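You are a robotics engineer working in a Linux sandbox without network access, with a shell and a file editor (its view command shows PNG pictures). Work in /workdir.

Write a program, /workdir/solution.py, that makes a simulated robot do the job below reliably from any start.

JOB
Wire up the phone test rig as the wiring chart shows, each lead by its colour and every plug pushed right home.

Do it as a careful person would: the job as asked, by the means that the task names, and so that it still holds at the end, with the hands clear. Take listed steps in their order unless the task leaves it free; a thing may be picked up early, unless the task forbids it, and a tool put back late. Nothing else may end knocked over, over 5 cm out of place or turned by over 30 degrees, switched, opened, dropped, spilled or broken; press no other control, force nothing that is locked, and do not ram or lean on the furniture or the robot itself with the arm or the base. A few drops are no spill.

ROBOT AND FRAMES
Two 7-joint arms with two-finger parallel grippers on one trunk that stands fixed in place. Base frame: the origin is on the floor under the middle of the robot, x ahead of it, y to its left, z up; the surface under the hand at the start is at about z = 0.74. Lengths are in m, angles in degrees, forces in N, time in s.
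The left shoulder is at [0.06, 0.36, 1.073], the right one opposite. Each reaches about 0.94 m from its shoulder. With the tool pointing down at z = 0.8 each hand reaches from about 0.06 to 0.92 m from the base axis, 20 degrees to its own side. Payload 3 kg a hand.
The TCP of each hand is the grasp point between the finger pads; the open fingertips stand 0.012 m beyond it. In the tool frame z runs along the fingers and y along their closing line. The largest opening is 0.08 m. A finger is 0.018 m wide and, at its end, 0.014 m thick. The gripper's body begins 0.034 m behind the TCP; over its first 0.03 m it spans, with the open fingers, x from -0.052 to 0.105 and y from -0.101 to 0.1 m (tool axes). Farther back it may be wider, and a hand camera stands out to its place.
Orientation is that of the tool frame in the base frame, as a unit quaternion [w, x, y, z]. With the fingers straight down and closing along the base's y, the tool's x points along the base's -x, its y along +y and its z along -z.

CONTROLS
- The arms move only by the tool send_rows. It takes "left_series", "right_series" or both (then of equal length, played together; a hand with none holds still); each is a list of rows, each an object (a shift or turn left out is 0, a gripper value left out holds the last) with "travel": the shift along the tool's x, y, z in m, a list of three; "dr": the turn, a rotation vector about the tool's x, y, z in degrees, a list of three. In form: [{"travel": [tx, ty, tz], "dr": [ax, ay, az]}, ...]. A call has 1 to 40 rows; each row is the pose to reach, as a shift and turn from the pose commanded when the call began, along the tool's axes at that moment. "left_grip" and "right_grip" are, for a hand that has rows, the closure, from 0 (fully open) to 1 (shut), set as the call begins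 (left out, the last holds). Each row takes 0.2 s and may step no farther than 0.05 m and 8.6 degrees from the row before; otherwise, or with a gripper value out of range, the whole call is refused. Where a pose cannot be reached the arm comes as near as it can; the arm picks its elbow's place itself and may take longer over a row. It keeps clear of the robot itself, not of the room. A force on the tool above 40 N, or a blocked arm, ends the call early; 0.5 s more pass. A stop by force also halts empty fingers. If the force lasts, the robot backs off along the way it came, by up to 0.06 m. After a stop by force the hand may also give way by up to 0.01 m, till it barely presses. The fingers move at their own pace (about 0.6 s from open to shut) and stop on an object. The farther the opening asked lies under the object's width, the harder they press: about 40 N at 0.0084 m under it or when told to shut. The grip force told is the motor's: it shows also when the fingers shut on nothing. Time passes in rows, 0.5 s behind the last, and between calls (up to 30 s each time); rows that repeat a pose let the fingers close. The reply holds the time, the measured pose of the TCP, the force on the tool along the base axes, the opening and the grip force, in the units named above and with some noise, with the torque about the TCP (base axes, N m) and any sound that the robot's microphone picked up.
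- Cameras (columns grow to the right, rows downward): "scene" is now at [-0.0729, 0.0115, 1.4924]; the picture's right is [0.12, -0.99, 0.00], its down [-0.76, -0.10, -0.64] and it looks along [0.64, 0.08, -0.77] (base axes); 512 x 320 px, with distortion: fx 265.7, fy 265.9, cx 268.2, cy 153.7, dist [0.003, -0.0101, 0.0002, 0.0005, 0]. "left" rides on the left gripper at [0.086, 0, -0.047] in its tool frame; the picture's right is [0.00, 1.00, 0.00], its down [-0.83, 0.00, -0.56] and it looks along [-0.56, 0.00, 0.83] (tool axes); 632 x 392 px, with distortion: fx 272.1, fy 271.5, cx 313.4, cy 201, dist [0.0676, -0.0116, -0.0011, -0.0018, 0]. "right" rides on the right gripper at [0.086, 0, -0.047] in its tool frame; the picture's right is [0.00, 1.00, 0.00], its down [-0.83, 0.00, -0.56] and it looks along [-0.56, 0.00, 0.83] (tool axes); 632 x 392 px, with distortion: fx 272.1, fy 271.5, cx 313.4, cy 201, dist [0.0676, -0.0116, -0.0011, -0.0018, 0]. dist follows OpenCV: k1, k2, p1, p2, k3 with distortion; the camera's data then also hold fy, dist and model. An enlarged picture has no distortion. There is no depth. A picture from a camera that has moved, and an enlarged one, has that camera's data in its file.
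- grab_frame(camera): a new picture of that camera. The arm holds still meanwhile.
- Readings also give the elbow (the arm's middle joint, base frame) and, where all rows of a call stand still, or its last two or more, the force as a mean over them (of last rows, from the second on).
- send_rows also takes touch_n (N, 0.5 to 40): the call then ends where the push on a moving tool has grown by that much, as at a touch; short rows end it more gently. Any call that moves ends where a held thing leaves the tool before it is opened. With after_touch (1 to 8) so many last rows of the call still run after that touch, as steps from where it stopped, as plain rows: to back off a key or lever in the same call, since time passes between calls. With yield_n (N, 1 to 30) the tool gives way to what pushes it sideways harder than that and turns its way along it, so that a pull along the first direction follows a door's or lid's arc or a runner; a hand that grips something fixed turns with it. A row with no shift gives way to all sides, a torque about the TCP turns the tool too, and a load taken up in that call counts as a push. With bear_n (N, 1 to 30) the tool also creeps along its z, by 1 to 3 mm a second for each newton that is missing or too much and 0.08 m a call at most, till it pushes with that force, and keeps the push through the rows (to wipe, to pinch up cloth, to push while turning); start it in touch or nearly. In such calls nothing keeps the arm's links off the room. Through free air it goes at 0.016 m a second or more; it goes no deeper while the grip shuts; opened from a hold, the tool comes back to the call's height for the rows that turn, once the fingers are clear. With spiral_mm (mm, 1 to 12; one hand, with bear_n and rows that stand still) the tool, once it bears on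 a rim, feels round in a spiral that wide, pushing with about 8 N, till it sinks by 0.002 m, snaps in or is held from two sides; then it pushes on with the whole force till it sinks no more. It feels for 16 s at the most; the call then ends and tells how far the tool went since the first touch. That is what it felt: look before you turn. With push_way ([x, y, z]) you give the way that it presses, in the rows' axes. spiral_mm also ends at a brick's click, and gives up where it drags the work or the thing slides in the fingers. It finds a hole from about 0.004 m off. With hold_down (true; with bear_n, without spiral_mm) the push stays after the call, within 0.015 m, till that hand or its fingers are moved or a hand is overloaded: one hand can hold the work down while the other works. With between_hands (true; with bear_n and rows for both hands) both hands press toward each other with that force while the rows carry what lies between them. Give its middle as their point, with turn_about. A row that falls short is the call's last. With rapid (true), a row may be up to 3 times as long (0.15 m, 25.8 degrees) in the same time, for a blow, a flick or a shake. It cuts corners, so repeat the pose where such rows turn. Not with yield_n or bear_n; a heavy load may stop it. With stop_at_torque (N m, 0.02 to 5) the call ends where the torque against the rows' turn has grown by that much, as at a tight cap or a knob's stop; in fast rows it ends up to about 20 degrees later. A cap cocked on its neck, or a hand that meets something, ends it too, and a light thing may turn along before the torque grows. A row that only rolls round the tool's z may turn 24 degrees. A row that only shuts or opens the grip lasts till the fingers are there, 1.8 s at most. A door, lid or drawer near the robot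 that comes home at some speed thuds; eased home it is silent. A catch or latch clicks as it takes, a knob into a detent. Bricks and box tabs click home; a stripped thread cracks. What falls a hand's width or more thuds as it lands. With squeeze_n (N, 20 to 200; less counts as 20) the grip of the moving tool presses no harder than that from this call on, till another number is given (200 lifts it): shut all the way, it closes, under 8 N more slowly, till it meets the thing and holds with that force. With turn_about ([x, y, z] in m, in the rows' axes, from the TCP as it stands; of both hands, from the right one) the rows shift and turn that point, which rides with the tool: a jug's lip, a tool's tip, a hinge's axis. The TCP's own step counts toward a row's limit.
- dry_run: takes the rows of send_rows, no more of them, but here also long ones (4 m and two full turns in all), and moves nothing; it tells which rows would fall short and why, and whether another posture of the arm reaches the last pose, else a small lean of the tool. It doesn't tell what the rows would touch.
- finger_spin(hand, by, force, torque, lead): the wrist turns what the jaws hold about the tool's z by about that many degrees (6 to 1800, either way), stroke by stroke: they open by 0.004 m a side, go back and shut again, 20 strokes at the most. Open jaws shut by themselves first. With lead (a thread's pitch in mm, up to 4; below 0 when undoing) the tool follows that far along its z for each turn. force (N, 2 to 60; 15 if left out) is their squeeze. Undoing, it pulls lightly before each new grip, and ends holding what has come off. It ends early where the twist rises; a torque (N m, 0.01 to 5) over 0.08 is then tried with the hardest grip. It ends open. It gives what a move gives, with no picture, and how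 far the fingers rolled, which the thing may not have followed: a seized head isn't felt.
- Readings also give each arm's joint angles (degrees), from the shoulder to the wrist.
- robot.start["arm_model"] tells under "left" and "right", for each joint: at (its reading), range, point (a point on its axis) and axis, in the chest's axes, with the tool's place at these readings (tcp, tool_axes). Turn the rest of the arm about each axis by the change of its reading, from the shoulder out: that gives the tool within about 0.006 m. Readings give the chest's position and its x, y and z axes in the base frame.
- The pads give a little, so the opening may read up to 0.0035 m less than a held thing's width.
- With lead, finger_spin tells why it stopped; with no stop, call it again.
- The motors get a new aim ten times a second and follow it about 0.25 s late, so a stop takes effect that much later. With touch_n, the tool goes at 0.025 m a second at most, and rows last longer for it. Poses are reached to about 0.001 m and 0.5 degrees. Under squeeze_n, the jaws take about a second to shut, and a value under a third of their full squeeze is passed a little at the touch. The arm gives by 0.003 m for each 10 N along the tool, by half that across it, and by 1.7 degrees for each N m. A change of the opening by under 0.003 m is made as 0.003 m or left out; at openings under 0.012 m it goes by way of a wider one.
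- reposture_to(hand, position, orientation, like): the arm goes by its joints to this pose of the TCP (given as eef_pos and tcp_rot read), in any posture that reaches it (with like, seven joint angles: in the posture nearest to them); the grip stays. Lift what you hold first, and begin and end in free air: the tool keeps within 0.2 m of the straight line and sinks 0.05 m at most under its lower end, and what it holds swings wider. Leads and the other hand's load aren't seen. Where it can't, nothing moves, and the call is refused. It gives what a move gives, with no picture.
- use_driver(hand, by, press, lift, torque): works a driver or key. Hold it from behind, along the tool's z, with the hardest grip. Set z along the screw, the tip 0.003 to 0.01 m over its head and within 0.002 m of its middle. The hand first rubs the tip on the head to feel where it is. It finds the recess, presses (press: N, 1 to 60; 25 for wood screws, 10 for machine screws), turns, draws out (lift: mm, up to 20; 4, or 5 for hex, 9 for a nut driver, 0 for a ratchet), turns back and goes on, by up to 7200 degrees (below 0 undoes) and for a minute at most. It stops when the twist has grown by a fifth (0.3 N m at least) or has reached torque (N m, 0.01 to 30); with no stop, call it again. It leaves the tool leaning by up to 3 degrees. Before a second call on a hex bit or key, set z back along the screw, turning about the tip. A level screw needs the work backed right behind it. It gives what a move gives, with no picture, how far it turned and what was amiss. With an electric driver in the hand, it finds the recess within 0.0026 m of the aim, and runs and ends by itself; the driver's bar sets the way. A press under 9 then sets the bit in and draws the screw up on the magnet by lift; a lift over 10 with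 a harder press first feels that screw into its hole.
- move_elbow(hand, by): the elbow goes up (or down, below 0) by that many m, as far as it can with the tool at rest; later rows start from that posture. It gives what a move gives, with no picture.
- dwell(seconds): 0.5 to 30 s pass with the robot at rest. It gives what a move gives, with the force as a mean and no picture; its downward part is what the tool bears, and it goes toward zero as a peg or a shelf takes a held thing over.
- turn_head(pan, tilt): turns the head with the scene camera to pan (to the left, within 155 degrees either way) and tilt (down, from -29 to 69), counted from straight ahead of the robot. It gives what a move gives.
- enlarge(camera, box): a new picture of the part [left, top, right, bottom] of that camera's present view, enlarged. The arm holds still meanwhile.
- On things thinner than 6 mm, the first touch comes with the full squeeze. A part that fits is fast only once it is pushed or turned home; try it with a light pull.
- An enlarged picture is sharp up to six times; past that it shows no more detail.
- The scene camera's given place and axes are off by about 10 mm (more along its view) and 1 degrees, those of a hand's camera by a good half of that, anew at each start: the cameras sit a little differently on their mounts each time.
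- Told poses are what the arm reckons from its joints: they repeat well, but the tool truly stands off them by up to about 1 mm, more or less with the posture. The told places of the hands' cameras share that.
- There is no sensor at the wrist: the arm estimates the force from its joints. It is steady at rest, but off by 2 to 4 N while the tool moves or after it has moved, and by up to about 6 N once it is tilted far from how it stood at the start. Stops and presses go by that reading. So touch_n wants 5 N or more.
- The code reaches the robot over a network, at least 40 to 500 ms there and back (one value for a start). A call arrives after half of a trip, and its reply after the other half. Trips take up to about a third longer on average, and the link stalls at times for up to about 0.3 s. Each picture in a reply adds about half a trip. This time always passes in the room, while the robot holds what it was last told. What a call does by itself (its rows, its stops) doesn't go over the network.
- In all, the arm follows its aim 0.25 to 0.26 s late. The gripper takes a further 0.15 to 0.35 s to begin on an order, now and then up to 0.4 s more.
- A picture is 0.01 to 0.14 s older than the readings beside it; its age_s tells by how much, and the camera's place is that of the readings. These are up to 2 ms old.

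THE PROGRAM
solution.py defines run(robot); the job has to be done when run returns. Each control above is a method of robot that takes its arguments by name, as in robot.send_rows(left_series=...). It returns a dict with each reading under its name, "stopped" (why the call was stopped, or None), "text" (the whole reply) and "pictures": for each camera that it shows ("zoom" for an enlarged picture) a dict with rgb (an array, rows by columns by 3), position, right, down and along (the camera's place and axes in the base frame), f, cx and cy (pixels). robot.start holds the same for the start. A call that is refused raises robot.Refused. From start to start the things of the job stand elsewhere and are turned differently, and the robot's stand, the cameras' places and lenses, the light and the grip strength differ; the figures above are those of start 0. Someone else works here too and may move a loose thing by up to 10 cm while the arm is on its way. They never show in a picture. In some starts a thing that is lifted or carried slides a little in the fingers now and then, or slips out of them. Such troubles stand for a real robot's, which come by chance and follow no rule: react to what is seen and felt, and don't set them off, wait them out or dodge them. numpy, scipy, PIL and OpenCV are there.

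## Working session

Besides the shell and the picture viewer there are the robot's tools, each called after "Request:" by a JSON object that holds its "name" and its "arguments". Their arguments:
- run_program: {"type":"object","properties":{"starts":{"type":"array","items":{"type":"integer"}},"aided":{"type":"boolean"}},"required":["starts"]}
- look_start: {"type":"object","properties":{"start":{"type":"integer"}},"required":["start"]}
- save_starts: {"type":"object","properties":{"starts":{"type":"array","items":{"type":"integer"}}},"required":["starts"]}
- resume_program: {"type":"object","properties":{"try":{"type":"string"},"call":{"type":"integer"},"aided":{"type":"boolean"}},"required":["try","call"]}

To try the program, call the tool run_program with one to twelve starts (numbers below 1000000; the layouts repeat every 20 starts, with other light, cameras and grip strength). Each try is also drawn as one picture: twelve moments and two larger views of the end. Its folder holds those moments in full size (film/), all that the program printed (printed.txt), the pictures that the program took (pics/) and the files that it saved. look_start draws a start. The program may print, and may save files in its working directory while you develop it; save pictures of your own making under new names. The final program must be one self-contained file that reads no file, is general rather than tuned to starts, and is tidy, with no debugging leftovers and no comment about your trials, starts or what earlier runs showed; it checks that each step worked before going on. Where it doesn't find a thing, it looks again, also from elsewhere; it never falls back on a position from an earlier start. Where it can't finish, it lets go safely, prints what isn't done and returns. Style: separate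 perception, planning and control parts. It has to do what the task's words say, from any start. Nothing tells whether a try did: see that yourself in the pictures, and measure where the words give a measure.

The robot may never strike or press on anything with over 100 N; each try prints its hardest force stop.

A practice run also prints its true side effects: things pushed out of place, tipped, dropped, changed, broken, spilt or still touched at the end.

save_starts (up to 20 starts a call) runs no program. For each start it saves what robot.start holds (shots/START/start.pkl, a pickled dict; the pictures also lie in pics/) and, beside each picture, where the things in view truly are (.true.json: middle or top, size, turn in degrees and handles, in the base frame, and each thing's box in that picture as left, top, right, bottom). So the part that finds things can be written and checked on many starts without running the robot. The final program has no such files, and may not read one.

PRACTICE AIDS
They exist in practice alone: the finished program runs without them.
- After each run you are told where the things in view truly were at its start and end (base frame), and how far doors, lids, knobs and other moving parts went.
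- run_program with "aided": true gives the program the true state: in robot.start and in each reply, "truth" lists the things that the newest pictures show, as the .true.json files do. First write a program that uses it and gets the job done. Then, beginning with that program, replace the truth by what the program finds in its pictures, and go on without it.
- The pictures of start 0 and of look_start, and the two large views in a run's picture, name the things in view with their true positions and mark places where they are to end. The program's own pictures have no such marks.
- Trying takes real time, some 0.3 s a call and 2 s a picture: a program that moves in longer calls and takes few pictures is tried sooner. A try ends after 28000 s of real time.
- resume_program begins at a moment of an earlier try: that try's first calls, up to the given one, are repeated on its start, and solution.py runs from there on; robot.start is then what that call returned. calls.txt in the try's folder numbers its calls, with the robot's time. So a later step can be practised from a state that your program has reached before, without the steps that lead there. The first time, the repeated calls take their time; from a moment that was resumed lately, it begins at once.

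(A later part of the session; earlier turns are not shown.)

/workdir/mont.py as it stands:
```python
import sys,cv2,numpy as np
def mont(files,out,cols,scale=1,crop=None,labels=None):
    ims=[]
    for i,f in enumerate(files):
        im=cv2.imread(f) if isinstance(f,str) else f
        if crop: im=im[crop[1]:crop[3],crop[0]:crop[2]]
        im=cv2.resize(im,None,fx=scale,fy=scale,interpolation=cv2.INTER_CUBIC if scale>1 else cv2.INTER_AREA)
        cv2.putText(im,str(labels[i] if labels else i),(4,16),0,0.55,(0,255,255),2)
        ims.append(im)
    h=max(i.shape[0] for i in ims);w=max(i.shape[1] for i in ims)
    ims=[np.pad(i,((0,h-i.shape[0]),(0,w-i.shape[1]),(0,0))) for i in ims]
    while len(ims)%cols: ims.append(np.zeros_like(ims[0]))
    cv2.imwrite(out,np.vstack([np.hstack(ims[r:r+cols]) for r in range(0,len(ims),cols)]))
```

```bash
cd /workdir && cp tmp/solution_v14_final.py solution.py && python3 p2.py 24 042_start104 042_start13 042_start10 042_start9 042_start0 042_start1 042_start2 042_start18 042_start3 042_start5 && sed -n 288,392p src/50_control.py; cat sv.py
```

```text
start104  S11(p34,r84,c70) S11(p45,r52,c38) S11(p56,r52,c38) 7 11 S10(p86,r26,c56) 10 9 8 6 4 5 2 3 1 0 | 924s
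start13  11 S6(p44,r53,c38) 6 10 9 8 7~16 4~4 5 2 3 S1(p132,r58,c47) 1 S0(p145,r77,c66) 0 | 973s
start10  6 10 9 8 7~4 11 4 5 3 1 0 2~0 | 975s
start9  5 2 4 3 1 0 S11(p79,r68,c56) 11 7(c126,p100) S10(p109,r26,c44)LIMIT!grip[110] 10 S9(p127,r47,c34) 9 8 6 | 780s
start0  4 5 2 3 1 S0(p67,r72,c63) 0 6~0 8 11(c84,p105) 7(c109,p113) S10(p120,r50,c75) S10(p127,r66,c67) S10(p134,r47,c50) S10(p141,r58,c47) S10(p148,r71,c58) S10~0(p155,r45,c35) S10(p162,r69,c54) S10~16(p168,r50,c50) S10(p175,r77,c62)^ 9~0 10~24 8!slip[207] 8!slip[209]
start1  5 1 0 3 2 4~8 11 7 10 9 8~8 6 | 721s
start2  7 S11(p44,r26,c32) 10 S11(p64,r26,c44) 9 S11(p82,r21,c4) 8 6 4 5 3 1 0 2~0 11 | 824s
start18  S10(p34,r15,c60) 6 8 11(c70,p62) 7 S10(p77,r69,c54) 5 3 1 0 2 4~20 S10~0(p141,r15,c60) 9 10 | 906s
start3  2 4 5~24 3 1 0 11 S9(p90,r53,c38) 9 6 7 10~0 8 | 803s
start5  0 S1(p37,r15,c41) 4 5 2 3 1 6 10 9 8 11(c54,p124) 7~8 | 710s
            ahead = np.clip((most + 3 + force[0]) / 3000, 0.001, 0.0027)
            aside = np.clip(0.00015 * force[1:] - 0.6 * miss[1:] + [0, 0.1 * ahead], -0.0012, 0.0012)
            if arm.play(arm.aim.path_to([arm.aim.shifted([ahead, *aside])], 0.0015)):
                return
            DEBUG("push", at=(arm.pose.position - seat.position) * 1000, push=self.idle_force[0] - arm.force[0], f=arm.force - self.idle_force, heard=arm.reading.get("heard"))

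    def push(self, seat, most):
        """Pushes till the plug snaps in, which it does just before its stop, and then the rest of the way."""
        self.press(seat, most, self.snapped)
        if self.snapped():
            past, friction = self.arm.pose.position[0] - seat.position[0], self.idle_force[0] - self.arm.force[0]
            self.press(seat.shifted(past * EX), np.clip(friction + 6, 18, 27))

    def insert(self, hold):
        """Gets the held plug into its socket, home or at least to the catch. Returns the socket's place as seen."""
        for lowest, probes in ((CARRY_Z, PROBES[:1]), (0.0, PROBES)):
            place, hold = self.sight(hold, lowest)
            for seat in self.mouths(seated_pose(place, hold), probes):
                if self.devices.lets_push(place, hold, self.kind) or not self.sticks:
                    self.push(seat, 23 if self.sticks else 26)
                if self.snapped() or self.sticks:
                    return place
        raise Mishap(f"the {self.colour} plug didn't find the {self.socket.name} socket")

    def loosen(self):
        """Stops pushing and opens the fingers a little."""
        self.arm.play([self.arm.pose.shifted(0.001 * EX)])
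        self.arm.set_fingers(self.loose_fit(0.007))

    def press_home(self, place, out):
        """With a new grip, which lets the plug right itself in its socket, pushes it home."""
        arm, seat = self.arm, seated_pose(place, self.devices.second_hold(place, self.kind))
        arm.move(seat.shifted(-out * EX), step=0.006, rest=2)
        self.idle_force = arm.force
        arm.set_fingers(0.0)
        DEBUG("regrip", gap=arm.opening)
        self.check_held()
        self.push(seat, 30)
        self.loosen()
        return self.snapped()

    def plug_in(self, plug, step):
        """Takes the plug and pushes it into its socket. Returns whether it snapped in; the fingers are open then."""
        grasp = self.take(plug, step.grasp)
        hold = hold_for(self.kind, grasp.lean, grasp.reach, grasp.pose.position[2])
        try:
            self.arm.carry(*lifting(grasp))
            place = self.insert(hold)
        except Mishap:
            if self.holds_plug():
                arrived = np.linalg.norm(self.arm.pose.position - self.place) < 0.07
                self.lay_down(step.spot if arrived else grasp.pose, grasp.opening)
            raise
        self.loosen()
        return self.snapped() or self.press_home(place, CATCH) or self.press_home(place, CATCH / 2)

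    def press_again(self, out):
        """Pushes home a plug that stands out of its socket by that much."""
        pose = seated_pose(self.place - out * EX, self.devices.second_hold(self.place, self.kind))
        self.hover_over(pose, self.loose_fit(0.012))
        self.arm.carry(pose, near=0.002)
        return self.press_home(self.place, out)

    def rise(self):
        self.arm.move(self.arm.aim.shifted([-0.002, 0, 0.012]), self.arm.aim.shifted([-0.004, 0, 0.03]), step=0.012, rest=0)


# ======================================================================
# Control: the job
# ======================================================================

# Where to look down on the table from, one after the other while a plug isn't found: to the left, and back.
VIEWPOINTS = ((0.0, 0.0), (0.11, 0.05), (-0.11, 0.05), (0.0, 0.09))
MOST_STEPS = 48


class Wiring:
    """Knows the rig and what is plugged in, and leads the hands through the job."""

    def __init__(self, robot):
        self.robot = robot
        self.arms = {side: Arm(robot, side) for side in ("left", "right")}
        self.meter = self.colours = self.mates = None
        self.plugged, self.doubtful, self.tried = set(), set(), []
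        self.too_early = np.zeros((len(SOCKETS), len(SOCKETS)))
        self.loose, self.cables, self.protruding, self.bulky = {}, {}, {}, {side: [] for side in self.arms}
        self.tries, self.pushes = np.zeros((2, len(SOCKETS)), int)
        self.misses = dict.fromkeys(self.arms, 0)

    # ---- moving about

    def devices(self, arm):
        return Obstacles(device_boxes(arm.sockets))

    def obstacles(self, arm, but=None):
        plugs = [plugged_box(arm.sockets[k], SOCKETS[k].kind) for k in self.in_sockets() - {but}]
        return Obstacles(device_boxes(arm.sockets) + self.bulky["left"] + self.bulky["right"]
                         + [standing_box(low, high, high[2]) for low, high in plugs])

    def in_sockets(self):
        return self.plugged | set(self.protruding)

    def fly(self, arm, goal, rest=1):
        """Goes to a pose high above the table, in another posture where the arm has wound itself up."""
        arm.climb()
# sv.py RUN COLS SCALE SIDE [from to]: the survey views (turned upright) of a dev run
import sys,glob,pickle,cv2,numpy as np
from mont import mont
run,cols,scale,side=sys.argv[1],int(sys.argv[2]),float(sys.argv[3]),sys.argv[4]
a,b=(int(x) for x in sys.argv[5:7]) if len(sys.argv)>5 else (0,9999)
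L=[]
for i in range(len(glob.glob(f'runs/{run}/log*.pkl'))): L+=pickle.load(open(f'runs/{run}/log{i}.pkl','rb'))
ims,lab=[],[]
for n,e in enumerate(L):
    if a<=n<=b and e['cam']==side and e['tag']=='table_view' and L[n-1]['tag']not in('look_closely','map_round'):
        im=cv2.imdecode(e['pic']['rgb'],1)[::-1,::-1,::-1]
        ims.append(np.ascontiguousarray(im[50:370,110:530])); lab.append(n)
mont(ims,'tmp/b.png',cols,scale,labels=lab)
```

```bash
cd /workdir && python3 sv.py 042_start0 4 1.0 right 0 212; grep -n "p19[0-9]\|p20[0-9]" runs/042_start0/out.txt | cut -c1-190 | head -70
```

```text
892:1010s c559 p190 close d=[-0.525  -0.7943  0.    ] yaw=-0.1385 q=0.7848 was=0.7719
893:1010s c559 p190 heights z=[9, 5, 5, 5, 0, 0, 4, 9, 9, 8, 0, 0]
894:1010s c559 p190 posture room=32 same=True
895:1010s c559 p190 STEP k=10 shift=None grasp=((22.148), (28.0), (0.024), (0.011), (0.026), (39.0)) entry=[0.    0.024 0.   ] draw=0.026 bl=set() at=[ 0.6592 -0.1767  0.7454]
896:1016s c561 p191 hover d=[-0.2154  0.1231  0.    ] yaw=1.071 q=0.6709
897:1023s c566 p192 hover d=[0.7262 0.5108 0.    ] yaw=0.7477 q=0.8537
898:1027s c568 p192 gripped gap=0.0097 force=[ 3.9  1.8 -1.1] err=[-0.7065 -0.3229  0.5857]
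899:1036s c571 p193 hold shift=[ 2.4 -0.5  0. ] q=0.664 up=0.2792 pitch=1 edge=0.9675
900:1036s c571 p193 socket score=0.8578 shift=[ 0.     -0.0059 -0.948 ]
901:1039s c573 p193 early push=0.4
902:1041s c574 p193 probe at=[-11.6   0.2   0.3] push=3.6 heard=None
903:1042s c575 p193 probe at=[-8.4  0.1  0.4] push=5.9 heard=None
904:1043s c576 p193 probe at=[-6.9  0.1  0.5] push=9.8 heard=None
905:1044s c577 p193 probe at=[-5.8  0.3  0.4] push=14.8 heard=None
906:1050s c581 p193 regrip gap=0.0099
907:1051s c582 p193 push at=[-5.4  0.1  0.4] push=9.9 f=[-9.9 -1.1  1.1] heard=None
908:1052s c583 p193 push at=[-4.7  0.3  0.4] push=16.7 f=[-16.7  -1.   -0.8] heard=None
909:1053s c584 p193   >> stopped=None heard=snap
910:1053s c584 p193 push at=[-1.5  0.3  0.1] push=13.3 f=[-13.3   1.5  -0.2] heard=snap
911:1054s c585 p193 push at=[ 1.      0.1675 -0.0742] push=18.3 f=[-18.3   0.9   1.2] heard=None
912:1055s c586 p193 push at=[ 1.1     0.2675 -0.0742] push=24.1 f=[-24.1  -0.1   0.1] heard=None
913:1067s c592 p194 seat colour=white kind=usb shift=[0.8771 0.6057] q=0.7591
914:1067s c593 p195 seat colour=yellow kind=usb shift=[ 0.4871 -0.0557] q=0.6294
915:1067s c594 p196 seat colour=white kind=phone shift=[-0.7729 -1.0386] q=0.3487
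916:1067s c594 p196 skew shift=[ -0.6   0.  191.4] q=0.8789
917:1067s c595 p197 seat colour=green kind=audio shift=[ 0.7786 -0.0071] q=0.8504
918:1067s c596 p198 seat colour=green kind=audio shift=[1.0271 0.5229] q=0.8785
919:1067s c597 p199 seat colour=yellow kind=power shift=[0.7271 0.8986] q=0.8564
920:1074s c600 p200 seat colour=blue kind=phone shift=[1.7 1.1] q=0.8306
921:1074s c601 p201 seat colour=blue kind=usb shift=[1.5 0.4] q=0.8719
922:1074s c602 p202 seat colour=red kind=banana shift=[1.7 0.3] q=0.85
923:1074s c603 p203 seat colour=black kind=banana shift=[1.7 0. ] q=0.8292
924:1074s c604 p204 seat colour=red kind=banana shift=[ 1.6 -0.3] q=0.838
925:1074s c605 p205 seat colour=black kind=banana shift=[1.4 0.2] q=0.6439
926:1077s c607 p206 survey side=left loose=[] early=[] bulky=[([-0.082,  0.381,  0.514]), ([-0.121,  0.399,  0.514])]
927:1077s c607 p206 matrices leg=[[0. 0. 0. 0. 0. 0. 0. 0. 0. 0. 0. 0.]
950:1077s c607 p206 costs c=[ inf  inf  inf  inf  inf  inf  inf  inf -0.9  inf  inf  inf]
951:1084s c610 p207 survey side=right loose=[] early=[] bulky=[]
952:1084s c610 p207 matrices leg=[[0. 0. 0. 0. 0. 0. 0. 0. 0. 0. 0. 0.]
975:1084s c610 p207 costs c=[inf inf inf inf inf inf inf inf -1. inf inf inf]
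976:1084s c610 p207 STEP k=8 shift=None again=1
977:1093s c614 p207 regrip gap=0
978:1093s c614 p207 MISHAP what=the white plug slipped out of the fingers
979:1104s c618 p208 seat colour=white kind=phone shift=[-2.1 -1.2] q=0.3426
980:1104s c618 p208 skew shift=[ -1.7   0.  198.6] q=0.8699
981:1104s c619 p209 survey side=right loose=[] early=[] bulky=[]
982:1104s c619 p209 matrices leg=[[0. 0. 0. 0. 0. 0. 0. 0. 0. 0. 0. 0.]
1005:1104s c619 p209 costs c=[inf inf inf inf inf inf inf inf -1. inf inf inf]
1006:1104s c619 p209 STEP k=8 shift=None again=1
1007:1114s c623 p209 regrip gap=0
1008:1114s c623 p209 MISHAP what=the white plug slipped out of the fingers
```

View /workdir/tmp/b.png

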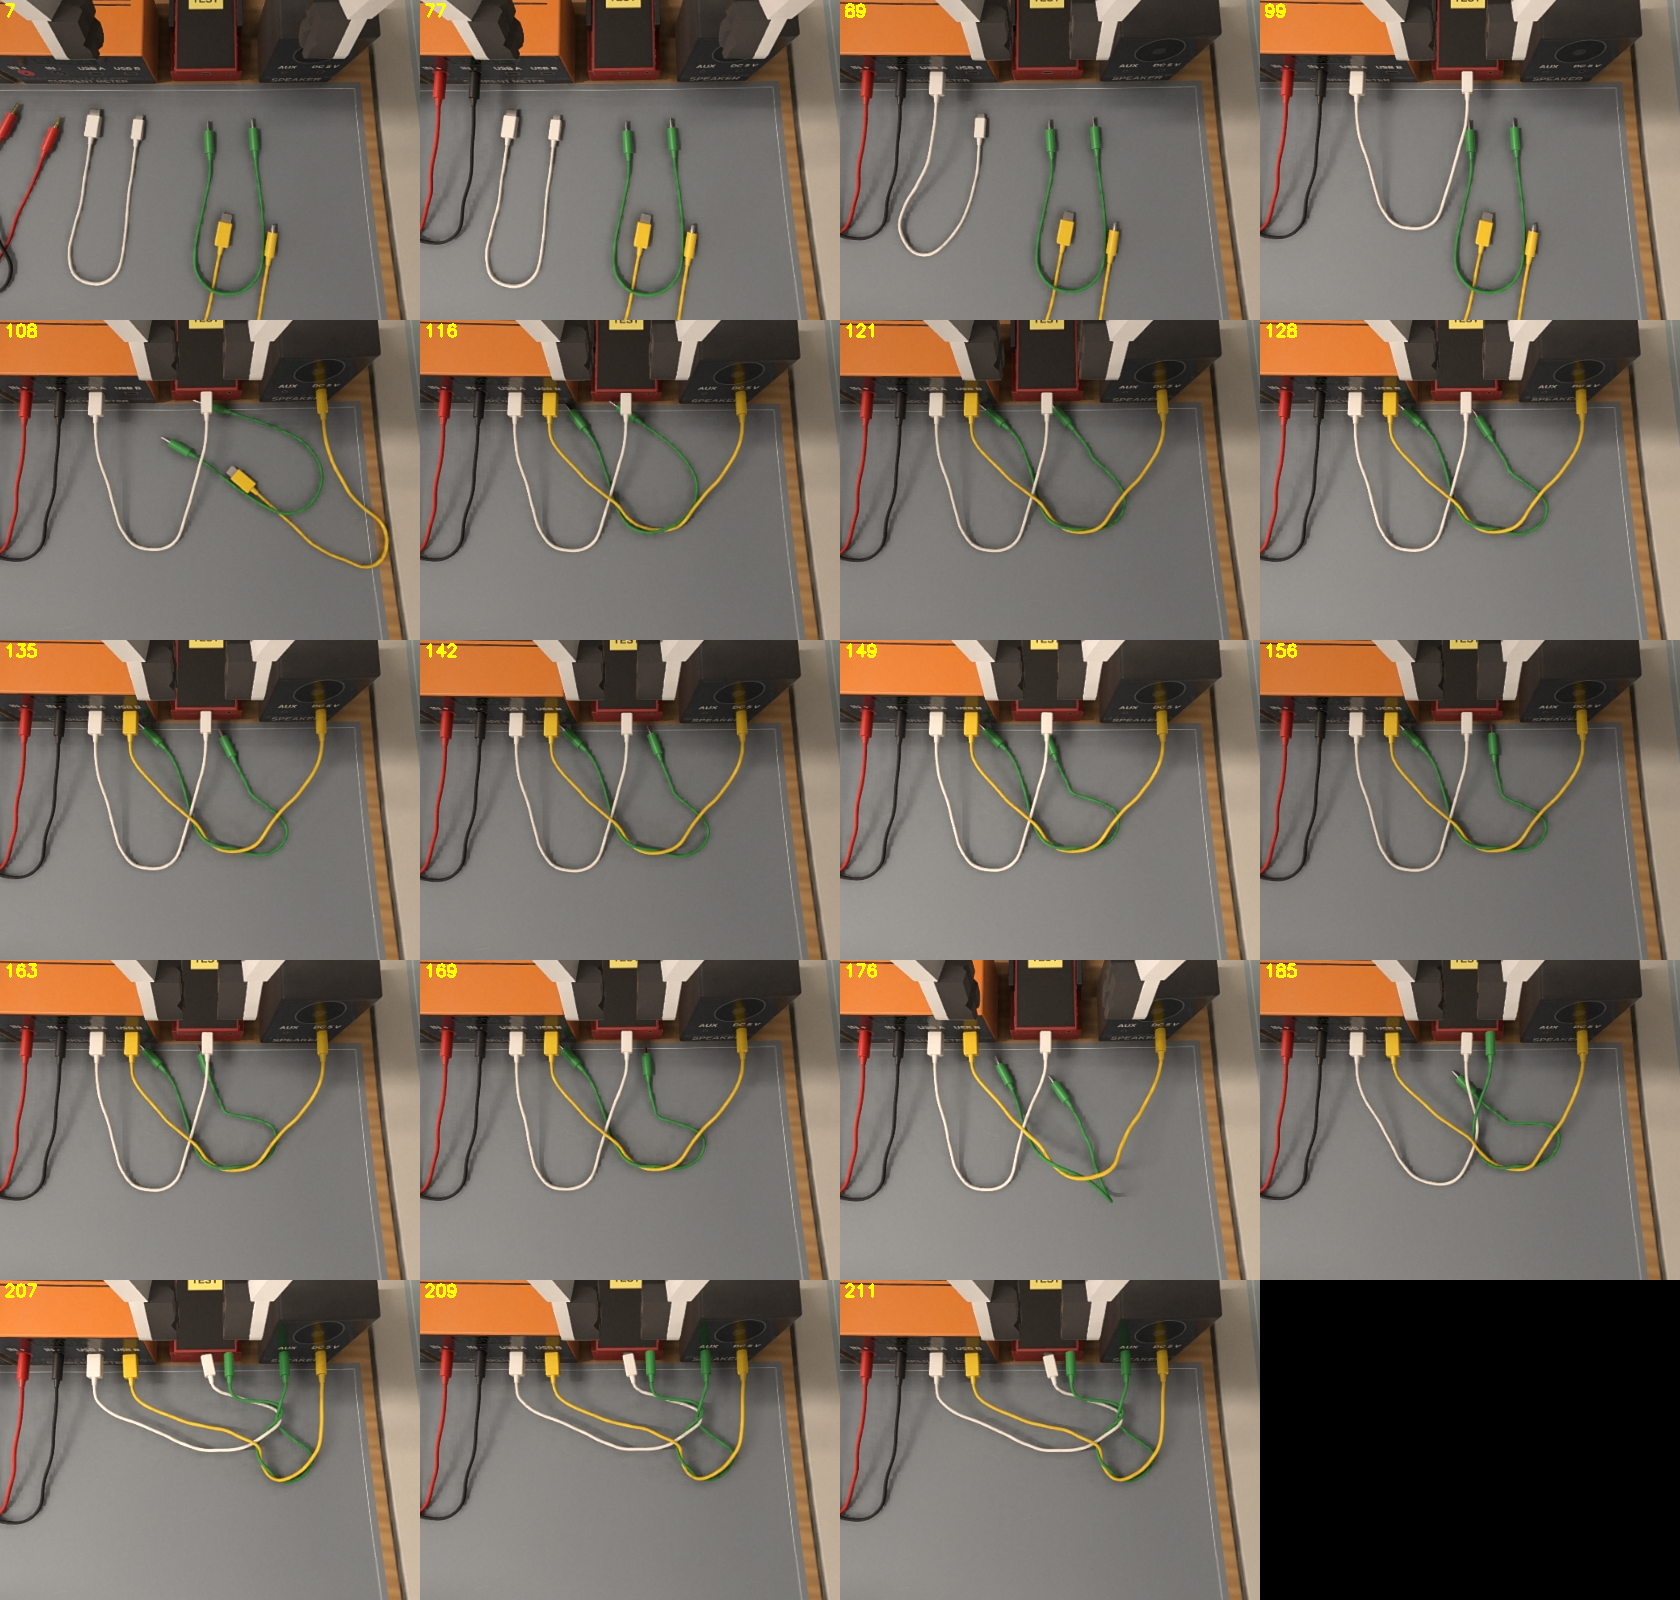

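```bash
cd /workdir && grep -n "survey\|costs" runs/042_start0/out.txt | grep -v "side=left" | cut -c1-330 | sed -n '1,2p;9,18p'; grep -n "p103 matrices" runs/042_start0/out.txt; awk '/p103 matrices/{f=1} f&&n<30{print;n++}' runs/042_start0/out.txt | cut -c1-160; ls -d runs/*_start0 runs/*_start20 runs/*_start60 runs/*_start100 | tr '\n' ' '; cat t64.py
```

```text
10:41s c25 p13 survey side=right loose=[6, 7, 8, 9, 10, 11] early=[(7, 8, 0.35519999999999996), (7, 9, 0.36461700679341524), (9, 7, 1.0), (10, 7, 1.0), (11, 6, 0.25), (11, 8, 0.25), (11, 9, 0.25), (11, 10, 0.25)] bulky=[]
43:86s c47 p25 costs c=[2.9 2.8 2.7 4.5 2.2 2.3 2.2 2.9 2.3 3.  3.9 2.7]
343:421s c234 p76 costs c=[inf inf inf inf inf inf 1.8 2.5 1.8 2.5 3.5 2.3]
350:427s c243 p83 survey side=right loose=[6, 7, 8, 9, 10, 11] early=[(7, 8, 0.35519999999999996), (7, 9, 0.36434610627043174), (9, 7, 1.0), (10, 7, 1.0), (11, 6, 0.25), (11, 8, 0.25), (11, 9, 0.25), (11, 10, 0.25)] bulky=[]
374:427s c243 p83 costs c=[inf inf inf inf inf inf 1.7 2.4 1.7 2.4 3.3 2.2]
397:481s c277 p94 survey side=right loose=[7, 8, 9, 10, 11] early=[(7, 8, 0.35519999999999996), (7, 9, 0.3631810180544677), (9, 7, 1.0), (10, 7, 1.0), (11, 8, 0.25), (11, 9, 0.25), (11, 10, 0.25)] bulky=[]
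421:481s c277 p94 costs c=[inf inf inf inf inf inf inf 2.3 1.6 2.4 3.3 1.8]
441:527s c304 p103 survey side=right loose=[7, 9, 10, 11] early=[(7, 9, 0.3645879559752563), (9, 7, 1.0), (10, 7, 1.0), (11, 9, 0.25), (11, 10, 0.25)] bulky=[]
465:527s c304 p103 costs c=[inf inf inf inf inf inf inf 1.7 inf 2.8 3.5 1.6]
487:588s c337 p111 survey side=right loose=[7, 9, 10] early=[(7, 9, 0.46240000000000003), (7, 10, 0.3947905845232431), (9, 7, 1.0), (10, 7, 1.0)] bulky=[]
511:588s c337 p111 costs c=[inf inf inf inf inf inf inf 2.5 inf 5.5 3.2 inf]
530:638s c365 p118 survey side=right loose=[9, 10] early=[] bulky=[]
442:527s c304 p103 matrices leg=[[0.     0.     0.     0.     0.     0.     0.     0.     0.     0.     0.     0.    ]
527s c304 p103 matrices leg=[[0.     0.     0.     0.     0.     0.     0.     0.     0.     0.     0.     0.    ]
 [0.     0.     0.     0.     0.     0.     0.     0.     0.     0.     0.     0.    ]
 [0.     0.     0.     0.     0.     0.     0.     0.     0.     0.     0.     0.    ]
 [0.     0.     0.     0.     0.     0.     0.     0.     0.     0.     0.     0.    ]
 [0.     0.     0.     0.     0.     0.     0.     0.     0.     0.     0.     0.    ]
 [0.     0.     0.     0.     0.     0.     0.     0.     0.     0.     0.     0.    ]
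 [0.     0.     0.     0.     0.     0.     0.     0.     0.     0.     0.     0.    ]
 [0.     0.     0.     0.     0.     0.     0.     0.5516 0.     0.     0.     0.2162]
 [0.     0.     0.     0.     0.     0.     0.     0.     0.     0.3611 0.     0.    ]
 [0.     0.     0.     0.     0.     0.     0.     0.2331 0.     0.1839 0.0247 0.3974]
 [0.     0.     0.     0.     0.     0.     0.     0.4436 0.     0.0221 0.     0.5984]
 [0.     0.     0.     0.     0.     0.     0.     0.0867 0.     0.     0.     0.9098]] arch=[[0.     0.     0.     0.     0.     0.     0.     0.     0.     0.
 [0.     0.     0.     0.     0.     0.     0.     0.     0.     0.     0.     0.    ]
 [0.     0.     0.     0.     0.     0.     0.     0.     0.     0.     0.     0.    ]
 [0.     0.     0.     0.     0.     0.     0.     0.     0.     0.     0.     0.    ]
 [0.     0.     0.     0.     0.     0.     0.     0.     0.     0.     0.     0.    ]
 [0.     0.     0.     0.     0.     0.     0.     0.     0.     0.     0.     0.    ]
 [0.     0.     0.     0.     0.     0.     0.     0.     0.     0.2016 0.     0.    ]
 [0.     0.     0.     0.     0.     0.     0.     0.     0.     0.     0.     0.    ]
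 [0.     0.     0.     0.     0.     0.     0.     0.     0.     0.2016 0.     0.    ]
 [0.     0.     0.     0.     0.     0.     0.     0.0659 0.     0.0566 0.0027 0.3262]
 [0.     0.     0.     0.     0.     0.     0.     0.0659 0.     0.0566 0.0027 0.3262]
 [0.     0.     0.     0.     0.     0.     0.     0.     0.     0.     0.     0.    ]]
527s c304 p103 costs c=[inf inf inf inf inf inf inf 1.7 inf 2.8 3.5 1.6]
534s c307 p105 close d=[-0.9289  0.611   0.    ] yaw=2.815 q=0.7868 was=0.8094
534s c307 p105 heights z=None
534s c307 p105 posture room=18 same=False
534s c307 p105 STEP k=11 shift=None grasp=((-10.938), (28.0), (0.024), (0.011), (0.02), (84.4)) entry=None draw=0.026 bl={'green', 'white'} at=[ 0.5199 -0.2648 
540s c310 p106 hover d=[-0.9908  0.1108  0.    ] yaw=-1.006 q=0.8617
546s c312 p106 gripped gap=0.0097 force=[ 2.4  0.5 -2. ] err=[-0.5496  0.731  -0.1143]
runs/004_start0 runs/010_start0 runs/014_start0 runs/018_start0 runs/020_start20 runs/023_start60 runs/037_start60 runs/041_start100 runs/042_start0 from S import *
src=open('tmp/src_v14/40_plan.py').read(); exec(src[src.index('def order_costs'):src.index('# Planning: grasps')].replace('order_costs','old_costs').replace('    bits = 1','    DEBUG("old",leg=by_leg)\n    bits = 1'))
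COL='blue blue red black red black white yellow white green green yellow'.split()
mates=[next(n for n,o in enumerate(COL) if o==c and n!=k) for k,c in enumerate(COL)]
def order(f,d,loose):
    plugged=set(); side='left'; out=[]
    while len(plugged)<12:
        c=f(d['sockets'],mates,loose,plugged,*([{}] if f is order_costs else []),side,d['early']); k=int(np.argmin(c)); out.append(k); plugged.add(k); side=SOCKETS[k].hand
    return out
def tell(o,d):
    M=DBG['matrices']; s=[]; tot=0
    for i,n in enumerate(o):
        h=[(k,(M['arch'] if mates[k] in o[:i] else M['leg'])[k,n],'a' if mates[k] in o[:i] else 'm' if mates[k]==n else 'l') for k in o[:i]]+[(k,d['early'][n,k],'e') for k in o[i+1:]]
        tot+=sum(v for _,v,_ in h); h=[f'{t}{k}:{v:.1f}' for k,v,t in h if v>0.15]; s.append(f'{n}'+(f"({','.join(h)})" if h else ''))
    return f'{tot:.2f} '+' '.join(s)
last=None
for d in pickle.load(open('tmp/firsts.pkl','rb')):
    loose={k:Plug(*p) for k,p in d['loose'].items()}; a,b=order(old_costs,d,loose),order(order_costs,d,loose)
    if (d['lay'],a,b)==last: continue
    last=(d['lay'],a,b); O,N=DBG['old']['leg'],DBG['matrices']['leg']; print(d['lay'],tell(b,d),[f'{k}:{O[k,m]:.1f}>{N[k,m]:.1f}'+'*'*(b.index(k)<b.index(m)) for k,m in enumerate(mates) if abs(O[k,m]-N[k,m])>0.3])
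```

```bash
cd /workdir && cat src/30_leads.py
```

```text
# ======================================================================
# Perception: the leads and their plugs
# ======================================================================

Plug = namedtuple("Plug", "colour kind front yaw score")
TRACE_STEP = 0.004


def tint_of(rgb):
    logs = np.log(rgb.astype(np.float32) + 8)
    return logs[..., [0, 2]] - logs[..., 1:2]


def lightness_of(rgb):
    return np.log(rgb.astype(np.float32).mean(-1) + 8)


def likeness(tint, colour):
    """About 1 for the lead's own tint, 0 for grey, and less for other tints."""
    own = np.array(TINTS[colour], np.float32)
    return (tint @ own - 1.2 * abs(tint @ np.float32([own[1], -own[0]]))) / (own @ own)


def disc(radius):
    return cv2.getStructuringElement(cv2.MORPH_ELLIPSE, (2 * radius + 1, 2 * radius + 1))


class TableMap:
    """The table before the rig as seen from above, in cells of 1 mm, with a share of each lead's colour per cell."""

    STEP, DEPTH, HALF_WIDTH, HEIGHT = 0.001, 0.34, 0.33, TABLE_Z + 0.005

    def __init__(self, view, meter, closeups=()):
        rows, columns = int(self.DEPTH / 2 / self.STEP), int(self.HALF_WIDTH / self.STEP)
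        middle = np.array([meter[0] + 0.004 - self.DEPTH / 2, view.position[1], self.HEIGHT])
        self.points = grid(middle, -self.STEP * EX, -self.STEP * EY, rows, columns)
        self.camera, self.rgb, self.seen = view.position, view.sample(self.points), view.shows(self.points)
        for closeup in closeups:
            shown = closeup.shows(self.points, 2) & self.seen
            if shown.any():
                sharp = closeup.sample(self.points)[shown] + 1.0
                self.rgb[shown] = np.clip(sharp * np.median(self.rgb[shown] / sharp, 0), 0, 255)
        before, beside = meter[0] - self.points[..., 0], abs(self.points[..., 1] - meter[1])
        mat = self.seen & (before > 0.03) & (before < 0.25) & (beside < 0.28)
        tint = tint_of(self.rgb)
        tint -= np.median(tint[mat], 0) - np.float32(MAT_TINT)
        self.bulky = self._dark_patches(tint, mat, (before > 0.008) & (before < 0.265) & (beside > 0.36))
        self.shares = self._colour_shares(tint)
        self.busy, self.on_bench = np.max(list(self.shares.values()), 0) > 0.6, beside < 0.46

    def _dark_patches(self, tint, mat, beside_rig):
        """Boxes on the table round the large black things that stand beside the rig."""
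        bright = self.rgb.max(2)
        plain = np.linalg.norm(cv2.blur(tint, (5, 5)), axis=-1) < 0.17
        dark = (bright < 0.52 * np.median(bright[mat])) & plain & self.seen & beside_rig
        labels, _ = ndimage.label(cv2.morphologyEx(dark.astype(np.uint8), cv2.MORPH_OPEN, np.ones((19, 19))))
        patches = [self.points[window][labels[window] == n] for n, window in enumerate(ndimage.find_objects(labels), 1)]
        return [(patch.min(0), patch.max(0)) for patch in patches if len(patch) > 1000]

    def _colour_shares(self, tint):
        raw = {colour: likeness(tint, colour) for colour in TINTS}
        grey = cv2.cvtColor(self.rgb, cv2.COLOR_RGB2GRAY)
        ground = cv2.medianBlur(grey, 41) + 8.0
        coloured = 2 * np.maximum(np.linalg.norm(tint, axis=-1) - 0.2, 0)
        without_glints = cv2.morphologyEx(self.rgb.max(2), cv2.MORPH_OPEN, disc(3))
        without_lines = cv2.morphologyEx(grey, cv2.MORPH_OPEN, disc(1))
        raw["white"] = np.log((without_lines + 8.0) / ground) / 0.35 - coloured
        raw["black"] = np.log(ground / (without_glints + 8.0)) / 0.65 - coloured
        return {colour: (np.clip(1.5 * share - 0.25, 0, 1) * self.seen).astype(np.float32)
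                for colour, share in raw.items()}

    def cells(self, points):
        """Row and column of points in the room."""
        return (self.points[0, 0, :2] - np.asarray(points)[..., :2]) / self.STEP

    def read(self, layer, points):
        return ndimage.map_coordinates(layer, np.moveaxis(self.cells(points), -1, 0), order=1)

    def find_plugs(self, colour, kind):
        """What may be plugs of this colour and kind, the likeliest first."""
        shape, share = SHAPES[kind], self.shares[colour]
        thick = cv2.GaussianBlur(share, (0, 0), 0.004 / self.STEP)
        labels, _ = ndimage.label((thick > 0.45) & self.on_bench)
        template, plugs = plug_template(shape, self.STEP), []
        for number, window in enumerate(ndimage.find_objects(labels), 1):
            blob = self.points[window][labels[window] == number]
            if not 25 < len(blob) < 2500:
                continue
            reach = int(np.ptp(blob[:, :2], axis=0).max() / 2 / self.STEP) + 3
            for yaw in range(-180, 180, 6):
                ahead, left = heading(yaw), heading(yaw + 90)
                patch = grid(blob.mean(0), -self.STEP * ahead, -self.STEP * left,
                             template.shape[0] // 2 + reach, template.shape[1] // 2 + reach)
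                scores = cv2.matchTemplate(self.read(share, patch), template, cv2.TM_CCORR)
                i, j, score = best_match(scores)
                front = blob.mean(0) + (shape.length / 2 - i * self.STEP) * ahead - j * self.STEP * left
                plugs.append(Plug(colour, kind, np.r_[front[:2], TABLE_Z + shape.height / 2], float(yaw), score))
        return [self._weigh_cable(plug) for plug in distinct([plug for plug in plugs if plug.score > 0.4])]

    def _weigh_cable(self, plug):
        """A find is turned round where its cable leaves the other end, and counts for less where it has none."""
        turned = plug._replace(front=plug.front - SHAPES[plug.kind].length * heading(plug.yaw), yaw=wrap(plug.yaw + 180))
        behind, before = (min(len(self.trace_cable(way, 0.06)) / 12, 1.0) for way in (plug, turned))
        plug, cable = (turned, before) if before > behind + 0.3 else (plug, behind)
        return plug._replace(score=plug.score * (0.6 + 0.4 * cable))

    def _at_height(self, points, heights):
        """The points at these heights that the camera sees in line with the given ones."""
        rays = np.asarray(points) - self.camera
        return self.camera + rays * ((heights - self.camera[2]) / rays[..., 2])[..., None]

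    def behind(self, points, width):
        """Which cells a band of this width along the points covers, as the camera sees it."""
        cells = np.rint(self.cells(self._at_height(points, self.HEIGHT))[:, ::-1]).astype(np.int32)
        return cv2.polylines(np.zeros(self.seen.shape, np.uint8), [cells], False, 1, round(width / self.STEP)) > 0

    def trace_cable(self, plug, length=0.14):
        """Points on the map along the plug's cable, from its boot on. It runs on in arcs, also under other cables."""
        own = self.shares[plug.colour]
        likely = cv2.GaussianBlur(np.maximum(own, 0.25 * self.busy.astype(np.float32)), (0, 0), 0.8)
        kinks, bends = np.mgrid[-15:16:3, -6:6.1:0.75].reshape(2, -1, 1)
        yaws, weights = kinks + bends * np.arange(13), np.linspace(0.11, 0.044, 13)
        path, yaw, sure = [self._at_height(boot_of(plug), self.HEIGHT)], plug.yaw + 180, 1
        while len(path) * TRACE_STEP < length and len(path) < sure + 15:
            arcs = path[-1] + np.cumsum(TRACE_STEP / 2 * heading(yaw + yaws), axis=1)
            scores = self.read(likely, arcs) @ weights
            best = np.argmax(scores - (0.004 * abs(kinks[:, 0]) + 0.012 * abs(bends[:, 0])) * scores.max())
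            if scores[best] < 0.1:
                break
            yaw += yaws[best, 2]
            path.append(arcs[best, 1])
            if self.read(own, arcs[best, :3]).mean() > 0.4:
                sure = len(path)
        return np.array(path[:sure])

    def plugged_cable(self, plug):
        """Points along the cable of a plug that is in its socket, through the air and on along the table."""
        path = self.trace_cable(plug, 0.6 * CABLE_LENGTH)
        unseen = path[-1] - TRACE_STEP * np.arange(1, 16 - len(path))[:, None] * EX
        path = np.vstack([path, unseen])
        return self._at_height(path, np.maximum(plug.front[2] - CABLE_DROOP * TRACE_STEP * np.arange(len(path)), self.HEIGHT))

    def loose_cable(self, plug, other=None):
        """Points along the cable of a loose plug. With another map, seen from aside, they have their true heights."""
        path = self.trace_cable(plug)
        if other is None:
            return path
        heights = TABLE_Z + np.arange(0, 0.05, 0.001)
        fits = [other.read(other.shares[plug.colour], other._at_height(self._at_height(path, height), self.HEIGHT))
                for height in heights]
        fits = ndimage.gaussian_filter(fits, (4, 1.5), mode="nearest") - 3 * heights[:, None]
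        return self._at_height(path, heights[fits.argmax(0)])

    def encloses(self, ends, plug):
        """Whether the plug lies inside the loop of the lead with these two ends."""
        loop = np.vstack([self.trace_cable(end, CABLE_LENGTH / 2) for end in ends])
        hull = cv2.convexHull(loop[:, :2].astype(np.float32))
        points = plug.front - np.array([[0.01], [0.03], [0.05]]) * heading(plug.yaw)
        return any(cv2.pointPolygonTest(hull, tuple(point[:2]), False) > 0 for point in points)

    def runs_under(self, plug, colour):
        """Whether the plug's cable passes under the lead of this colour where the two first meet."""
        path, other = ndimage.zoom(self.trace_cable(plug), (4, 1), order=1), self.shares[colour]
        meetings, _ = ndimage.label(self.read(cv2.dilate(other, disc(4)), path) > 0.5)
        covered = self.read(other - self.shares[plug.colour], path) > 0.4
        return (covered & (meetings == 1)).sum() > 2

    def far_end(self, plug, kind):
        """About where the plug at the other end of this one's cable is, with a score of 0, or None."""
        path = self.trace_cable(plug, CABLE_LENGTH + 0.04)
        if len(path) * TRACE_STEP < 0.25:
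            return None
        boot, way = path[-10], unit(path[-10] - path[-14])
        front = boot + (SHAPES[kind].length + BOOT_LENGTH) * way
        return Plug(plug.colour, kind, np.r_[front[:2], TABLE_Z + SHAPES[kind].height / 2], yaw_of(way), 0.0)


def plug_template(shape, step):
    """Weights, round the body's middle and with the tip up, that sum to 1 over a plug with its cable."""
    back, side = np.mgrid[-36:37, -14:15] * step
    side, half = abs(side), shape.length / 2
    body = (abs(back) < half) & (side < shape.width / 2)
    cable = (back >= half) & (back < half + 0.016) & (side < 0.0025)
    around = ~body & (abs(back) < half + 0.004) & (side < shape.width / 2 + 0.004) & ~((back > 0) & (side < 0.004))
    beside = (back > half + 0.002) & (back < half + 0.016) & (side > 0.005) & (side < 0.009)
    before = (back < -half - 0.003) & (back > -half - shape.tip - 0.008) & (side < 0.003)
    parts = ((body, 0.75), (cable, 0.25), (around, -0.6), (beside, -0.2), (before, -0.15))
    return sum(part * weight / part.sum() for part, weight in parts).astype(np.float32)


def middle_of(plug):
    return plug.front - SHAPES[plug.kind].length / 2 * heading(plug.yaw)


def boot_of(plug):
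    """Where the cable leaves the plug."""
    return plug.front - (SHAPES[plug.kind].length + BOOT_LENGTH) * heading(plug.yaw)


def overlaps(plug, other):
    gap = (middle_of(plug) - middle_of(other)) @ turn(np.radians(other.yaw) * EZ)
    return abs(gap[0]) < 0.022 and abs(gap[1]) < 0.009


def distinct(plugs):
    """The best of each group of finds that lie in the same place."""
    kept = []
    for plug in sorted(plugs, key=lambda plug: -plug.score):
        if not any(overlaps(plug, other) for other in kept):
            kept.append(plug)
    return kept


def body_points(shape):
    """Points whose hull is the plug's body, in its own axes: x ahead, z up, the front at 0."""
    angles = np.radians(np.arange(0, 360, 10))
    ring, edge = np.c_[np.cos(angles), np.sin(angles)], 0.0015
    if shape.width == shape.height:
        radius = shape.width / 2
        sections = [(0.0, radius * ring), (0.0008 - shape.length, radius * ring), (-shape.length, (radius - 0.0008) * ring)]
    else:
        core = np.sign(ring + 1e-9) * [shape.width / 2 - edge, shape.height / 2 - edge]
        sections = [(x, core + edge * np.cos(angle) * ring) for angle in np.radians([0, 30, 60, 90])
                    for x in (edge * (np.sin(angle) - 1), edge * (1 - np.sin(angle)) - shape.length)]
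    return np.vstack([np.c_[np.full(len(section), x), section] for x, section in sections])


def outline(view, points, count=90):
    """The silhouette of the points' hull, evenly spaced: mixing weights for the points, and outward normals."""
    pixels = view.project(points)
    hull = cv2.convexHull(pixels.astype(np.float32), returnPoints=False).ravel()
    sides = pixels[np.roll(hull, -1)] - pixels[hull]
    lengths = np.linalg.norm(sides, axis=1) + 1e-9
    ends = np.cumsum(lengths)
    at = (np.arange(count) + 0.5) / count * ends[-1]
    side = np.searchsorted(ends, at)
    part = 1 - (ends[side] - at) / lengths[side]
    weights = np.zeros((count, len(points)))
    weights[np.arange(count), hull[side]] = 1 - part
    weights[np.arange(count), np.roll(hull, -1)[side]] = part
    normals = unit(sides[side] @ [[0, -1], [1, 0]])
    return weights, normals * np.sign((normals * (weights @ pixels - pixels.mean(0))).sum())


class OutlineFit:
    """Fits the silhouette of a plug's body to the edges of a picture."""

    def __init__(self, view, colour, points, dark_ground=False):
        self.view, self.points = view, points
        light = lightness_of(view.rgb)
        if colour in TINTS:
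            own = np.array(TINTS[colour], np.float32)
            signed, either_way = tint_of(view.rgb) @ own / (own @ own) / 0.3, light / 1.2
        elif colour == "white":
            signed, either_way = light / 0.25, light / 1.2
        else:
            signed, either_way = (0 * light, light / 0.2) if dark_ground else (-light / 0.3, light / 1.2)
        self.layers = cv2.GaussianBlur(np.dstack([signed, either_way]), (0, 0), 0.8)

    def _edges(self, pixels, normals, reach):
        """Edge strength from 0 to 1 along each normal, in steps of half a pixel."""
        along = np.arange(-2 * reach - 4, 2 * reach + 5) / 2
        at = (pixels[:, None] + normals[:, None] * along[:, None]).astype(np.float32)
        values = cv2.remap(self.layers, at[..., 0], at[..., 1], cv2.INTER_LINEAR, borderMode=cv2.BORDER_REPLICATE)
        fall = values[:, :-8] - values[:, 8:]
        strength = np.maximum(fall[..., 0], 0) + abs(fall[..., 1])
        peak = np.maximum(ndimage.maximum_filter1d(strength, 13, axis=1), 1.0)
        return strength / peak

    def run(self, place, start, spread, steps=11):
        """The values within `spread` of `start` for which `place(points, values)` fits best, and how well (0 to 1)."""
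        values, spread, quality = np.array(start, float), np.array(spread, float), 0.0
        lattice = np.stack(np.meshgrid(*[np.linspace(-1, 1, steps)] * len(values)), -1).reshape(-1, len(values))
        for shrink in (1.0, 0.5, 0.25, 0.12, 0.05):
            weights, normals = outline(self.view, place(self.points, values))
            rim = weights @ self.points
            pixels = self.view.project(place(rim, values))
            moves = np.array([((self.view.project(place(rim, values + 0.01 * shift)) - pixels) * normals).sum(1) * 100
                              for shift in np.diag(spread * shrink)])
            reach = int(abs(moves).sum(0).max()) + 2
            edges = self._edges(pixels, normals, reach)
            edges = ndimage.gaussian_filter1d(edges, max(1.0, 2 * np.abs(moves).max(0).mean() / steps), axis=1)
            index = np.rint(2 * (lattice @ moves + reach)).astype(int)
            scores = edges[np.arange(len(rim)), index].mean(1) - 0.004 * (lattice ** 2).sum(1)
            values += lattice[scores.argmax()] * spread * shrink
            quality = float(scores.max())
        return values, quality


def refit_plug(view, plug):
    """The level plug's place as this closer picture shows it, with the fit's quality as its score."""
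    shape, middle = SHAPES[plug.kind], middle_of(plug)

    def place(points, values):
        return middle + [*values[:2], 0] + (points + shape.length / 2 * EX) @ turn(np.radians(values[2]) * EZ).T

    fit = OutlineFit(view, plug.colour, body_points(shape))
    values, quality = fit.run(place, [0, 0, plug.yaw], [0.008, 0.008, 12], steps=27)
    return plug._replace(front=place(np.zeros(3), values), yaw=wrap(values[2]), score=quality)


def fit_as(view, plug, kind):
    """The plug on the table, taken to be of this kind."""
    return refit_plug(view, plug._replace(kind=kind, front=np.r_[plug.front[:2], TABLE_Z + SHAPES[kind].height / 2]))


def match_ends(finds, places):
    """Shares out a lead's plugs, each fitted once for each socket at these places. Yields a socket's index and its plug.

    The wider shape is favoured, as a narrower one also fits a part of it. Like plugs keep their order from left to right.
    """
    costs = [[5 * (fit.front[1] - place[1]) ** 2 - fit.score - 20 * SHAPES[fit.kind].width for fit, place in zip(fits, places)]
             for fits in finds]
    for find, socket in zip(*linear_sum_assignment(np.reshape(costs, (-1, len(places))))):
        if finds[find][socket].score > 0.5:
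            yield socket, finds[find][socket]


def measure_seat(view, colour, kind, place):
    """How far the plug stands out of its socket, on its worse side where it sits askew, or None if it isn't there."""
    fit, home = OutlineFit(view, colour, body_points(SHAPES[kind])), place + SUNK.get(kind, 0.0) * EX
    shift, quality = fit.run(lambda points, values: home + points + [*values, 0], [-0.004, 0], [0.006, 0.002], steps=29)
    DEBUG("seat", colour=colour, kind=kind, shift=shift * 1000, q=quality)
    if quality > 0.4:
        return -shift[0]
    shift, quality = fit.run(lambda points, values: home + points @ turn(values[2] * EZ).T + [*values[:2], 0],
                             [-0.002, 0, 0], [0.003, 0.002, 0.3], steps=21)
    DEBUG("skew", shift=shift * 1000, q=quality)
    return max(-shift[0], 0) + abs(shift[2]) * SHAPES[kind].width / 2 if quality > 0.6 else None


def out_of_line(outs):
    """Which of a row of sockets have plugs that stand out further than the rest. This shows a much finer gap."""
    row = {k: out for k, out in outs.items() if out is not None}
    return {k for k, out in row.items() if len(row) > 4 and out > np.median(list(row.values())) + 0.0005}


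# How a plug sits in the fingers: its front in the tool's axes, and the tool's lean at which it is level.
Hold = namedtuple("Hold", "front lean")


def held_frame(tool, hold):
    return Pose(tool.place(hold.front), tool.rotation @ attitude(0, hold.lean).T)


def measure_hold(view, tool, colour, kind, hold):
    """How the plug sits in the fingers, from its rear face and its top front edge, or None."""
    shape, frame = SHAPES[kind], held_frame(tool, hold)
    points, back = body_points(shape), shape.length * EX
    fit = OutlineFit(view, colour, points[points[:, 0] < 0.002 - shape.length], dark_ground=True)
    shift, quality = fit.run(lambda rim, values: frame.place(rim + values), np.zeros(3), [0.006, 0.002, 0.005], steps=25)

    # The face's size tells little about its distance, least where its bevel makes it look small; its direction counts.
    camera, rear = frame.local(view.position), shift - back
    slid = min(0.4 * shift[0], shift[0] / 2, shift[0] + 0.0015)
    rear = camera + (rear - camera) * (slid - back[0] - camera[0]) / (rear[0] - camera[0])
    rear_top = view.project(frame.place(fit.points + shift))

    up = unit(view.project(frame.place(0.001 * EZ)) - view.project(frame.position))
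    colours = cv2.GaussianBlur(np.log(view.rgb.astype(np.float32) + 12), (0, 0), 1.0)
    own = np.median(np.log(view.sample(frame.place(0.8 * (fit.points + back) + shift - back)[None])[0] + 12.0), 0)
    pitches, rows = np.arange(-20, 12.1, 0.25), []
    for pitch in pitches:
        front = frame.place(rear + (points[points[:, 0] > -0.002] + back) @ turn(-np.radians(pitch) * EY).T)
        weights, normals = outline(view, front)
        top = normals @ up > 0.75
        pixels, normals = view.project(weights[top] @ front), normals[top]
        inner, outer = (cv2.remap(colours, *(pixels + way * normals).T[:, None].astype(np.float32), cv2.INTER_LINEAR)[0]
                        for way in (-1.5, 1.5))
        lighter, tinted = (inner - own).mean(1), (inner - own).std(1)
        alike = (tinted < max(0.5 * own.std(), 0.1)) & (lighter > -0.5) & (colour != "black" or lighter < 0.5)
        edge = (np.tanh(np.linalg.norm(inner - outer, axis=1) / 0.5) * alike).mean()
        rows.append(((pixels @ up).max() - (rear_top @ up).max(), edge, 1 - alike.mean()))
    beyond, edges, foreign = np.transpose(rows)

    # Seen straight from behind, the front edge is hidden, and a faint match tells nothing. Up to that edge all has to
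    # be of the plug's colour. A plug whose rear is high most likely points down.
    evidence = np.where((edges > 0.2) & (beyond > 5), edges, 0.0)
    gaps = np.cumsum(foreign * (beyond > 5) * np.gradient(beyond)) * (colour == "white")
    expected = -np.degrees(max(rear[2] - 0.0015, 0) / shape.length)
    pitch = pitches[((evidence + 0.2) * np.exp(-(gaps / 12) ** 2 - 0.5 * ((pitches - expected) / 8) ** 2)).argmax()]
    DEBUG("hold", shift=shift * 1000, q=quality, up=rear[2] * 1000, pitch=pitch, edge=max(evidence))
    if quality < 0.4 + max(8 * rear[2], -20 * rear[2]):
        return None
    return Hold(tool.local(frame.place(rear + turn(-np.radians(pitch) * EY) @ back)), hold.lean - pitch)
```

```bash
cd /workdir && python3 p2.py 24 010_start0 014_start0 018_start0 020_start20 023_start60 037_start60 2>&1 | cut -c1-260; python3 sv.py 037_start60 4 0.8 right; cat runs/041_start100/printed.txt; ls runs/041_start100/pics/*.png | wc -l
```

```text
start0  4!?[27] 1 9!?[51] 9!?[60] 5!?[75] 4!?[83] 8!?[98] S6(p105,r61,c0) 6!?[114] S6(p121,r17,c0) S11(p129,r68,c0) 10 S9(p144,r17,c0) S4(p157,r47,c0) 5!?[165] S5(p171,r21,c0) 2 6!?[193] 7!?[201] 11 8 S7(p220,r167,c26)LIMIT!stop[220]!reach[220]LIMITPOP 9!gone[
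start0  4 5 2 3 1 9 6 8 7 11!bad[110] 11 10 S0(p129,r77,c0) 0 | 578s
start0  4 5 2 3 1 S0(p67,r69,c74) 0 8 7(c60,p93) 6~0 S10(p111,r53,c38) 10 11 9 | 691s
start20  4 5 2 3 1 S0(p67,r69,c74) 0 8 7 6~0 S10(p111,r45,c30) 10 11 9 | 708s
Traceback (most recent call last):
  File "/workdir/p2.py", line 5, in <module>
    for l in open(f'runs/{run}/out.txt'):
             ~~~~^^^^^^^^^^^^^^^^^^^^^^^
FileNotFoundError: [Errno 2] No such file or directory: 'runs/023_start60/out.txt'
All twelve plugs are home.
153
```

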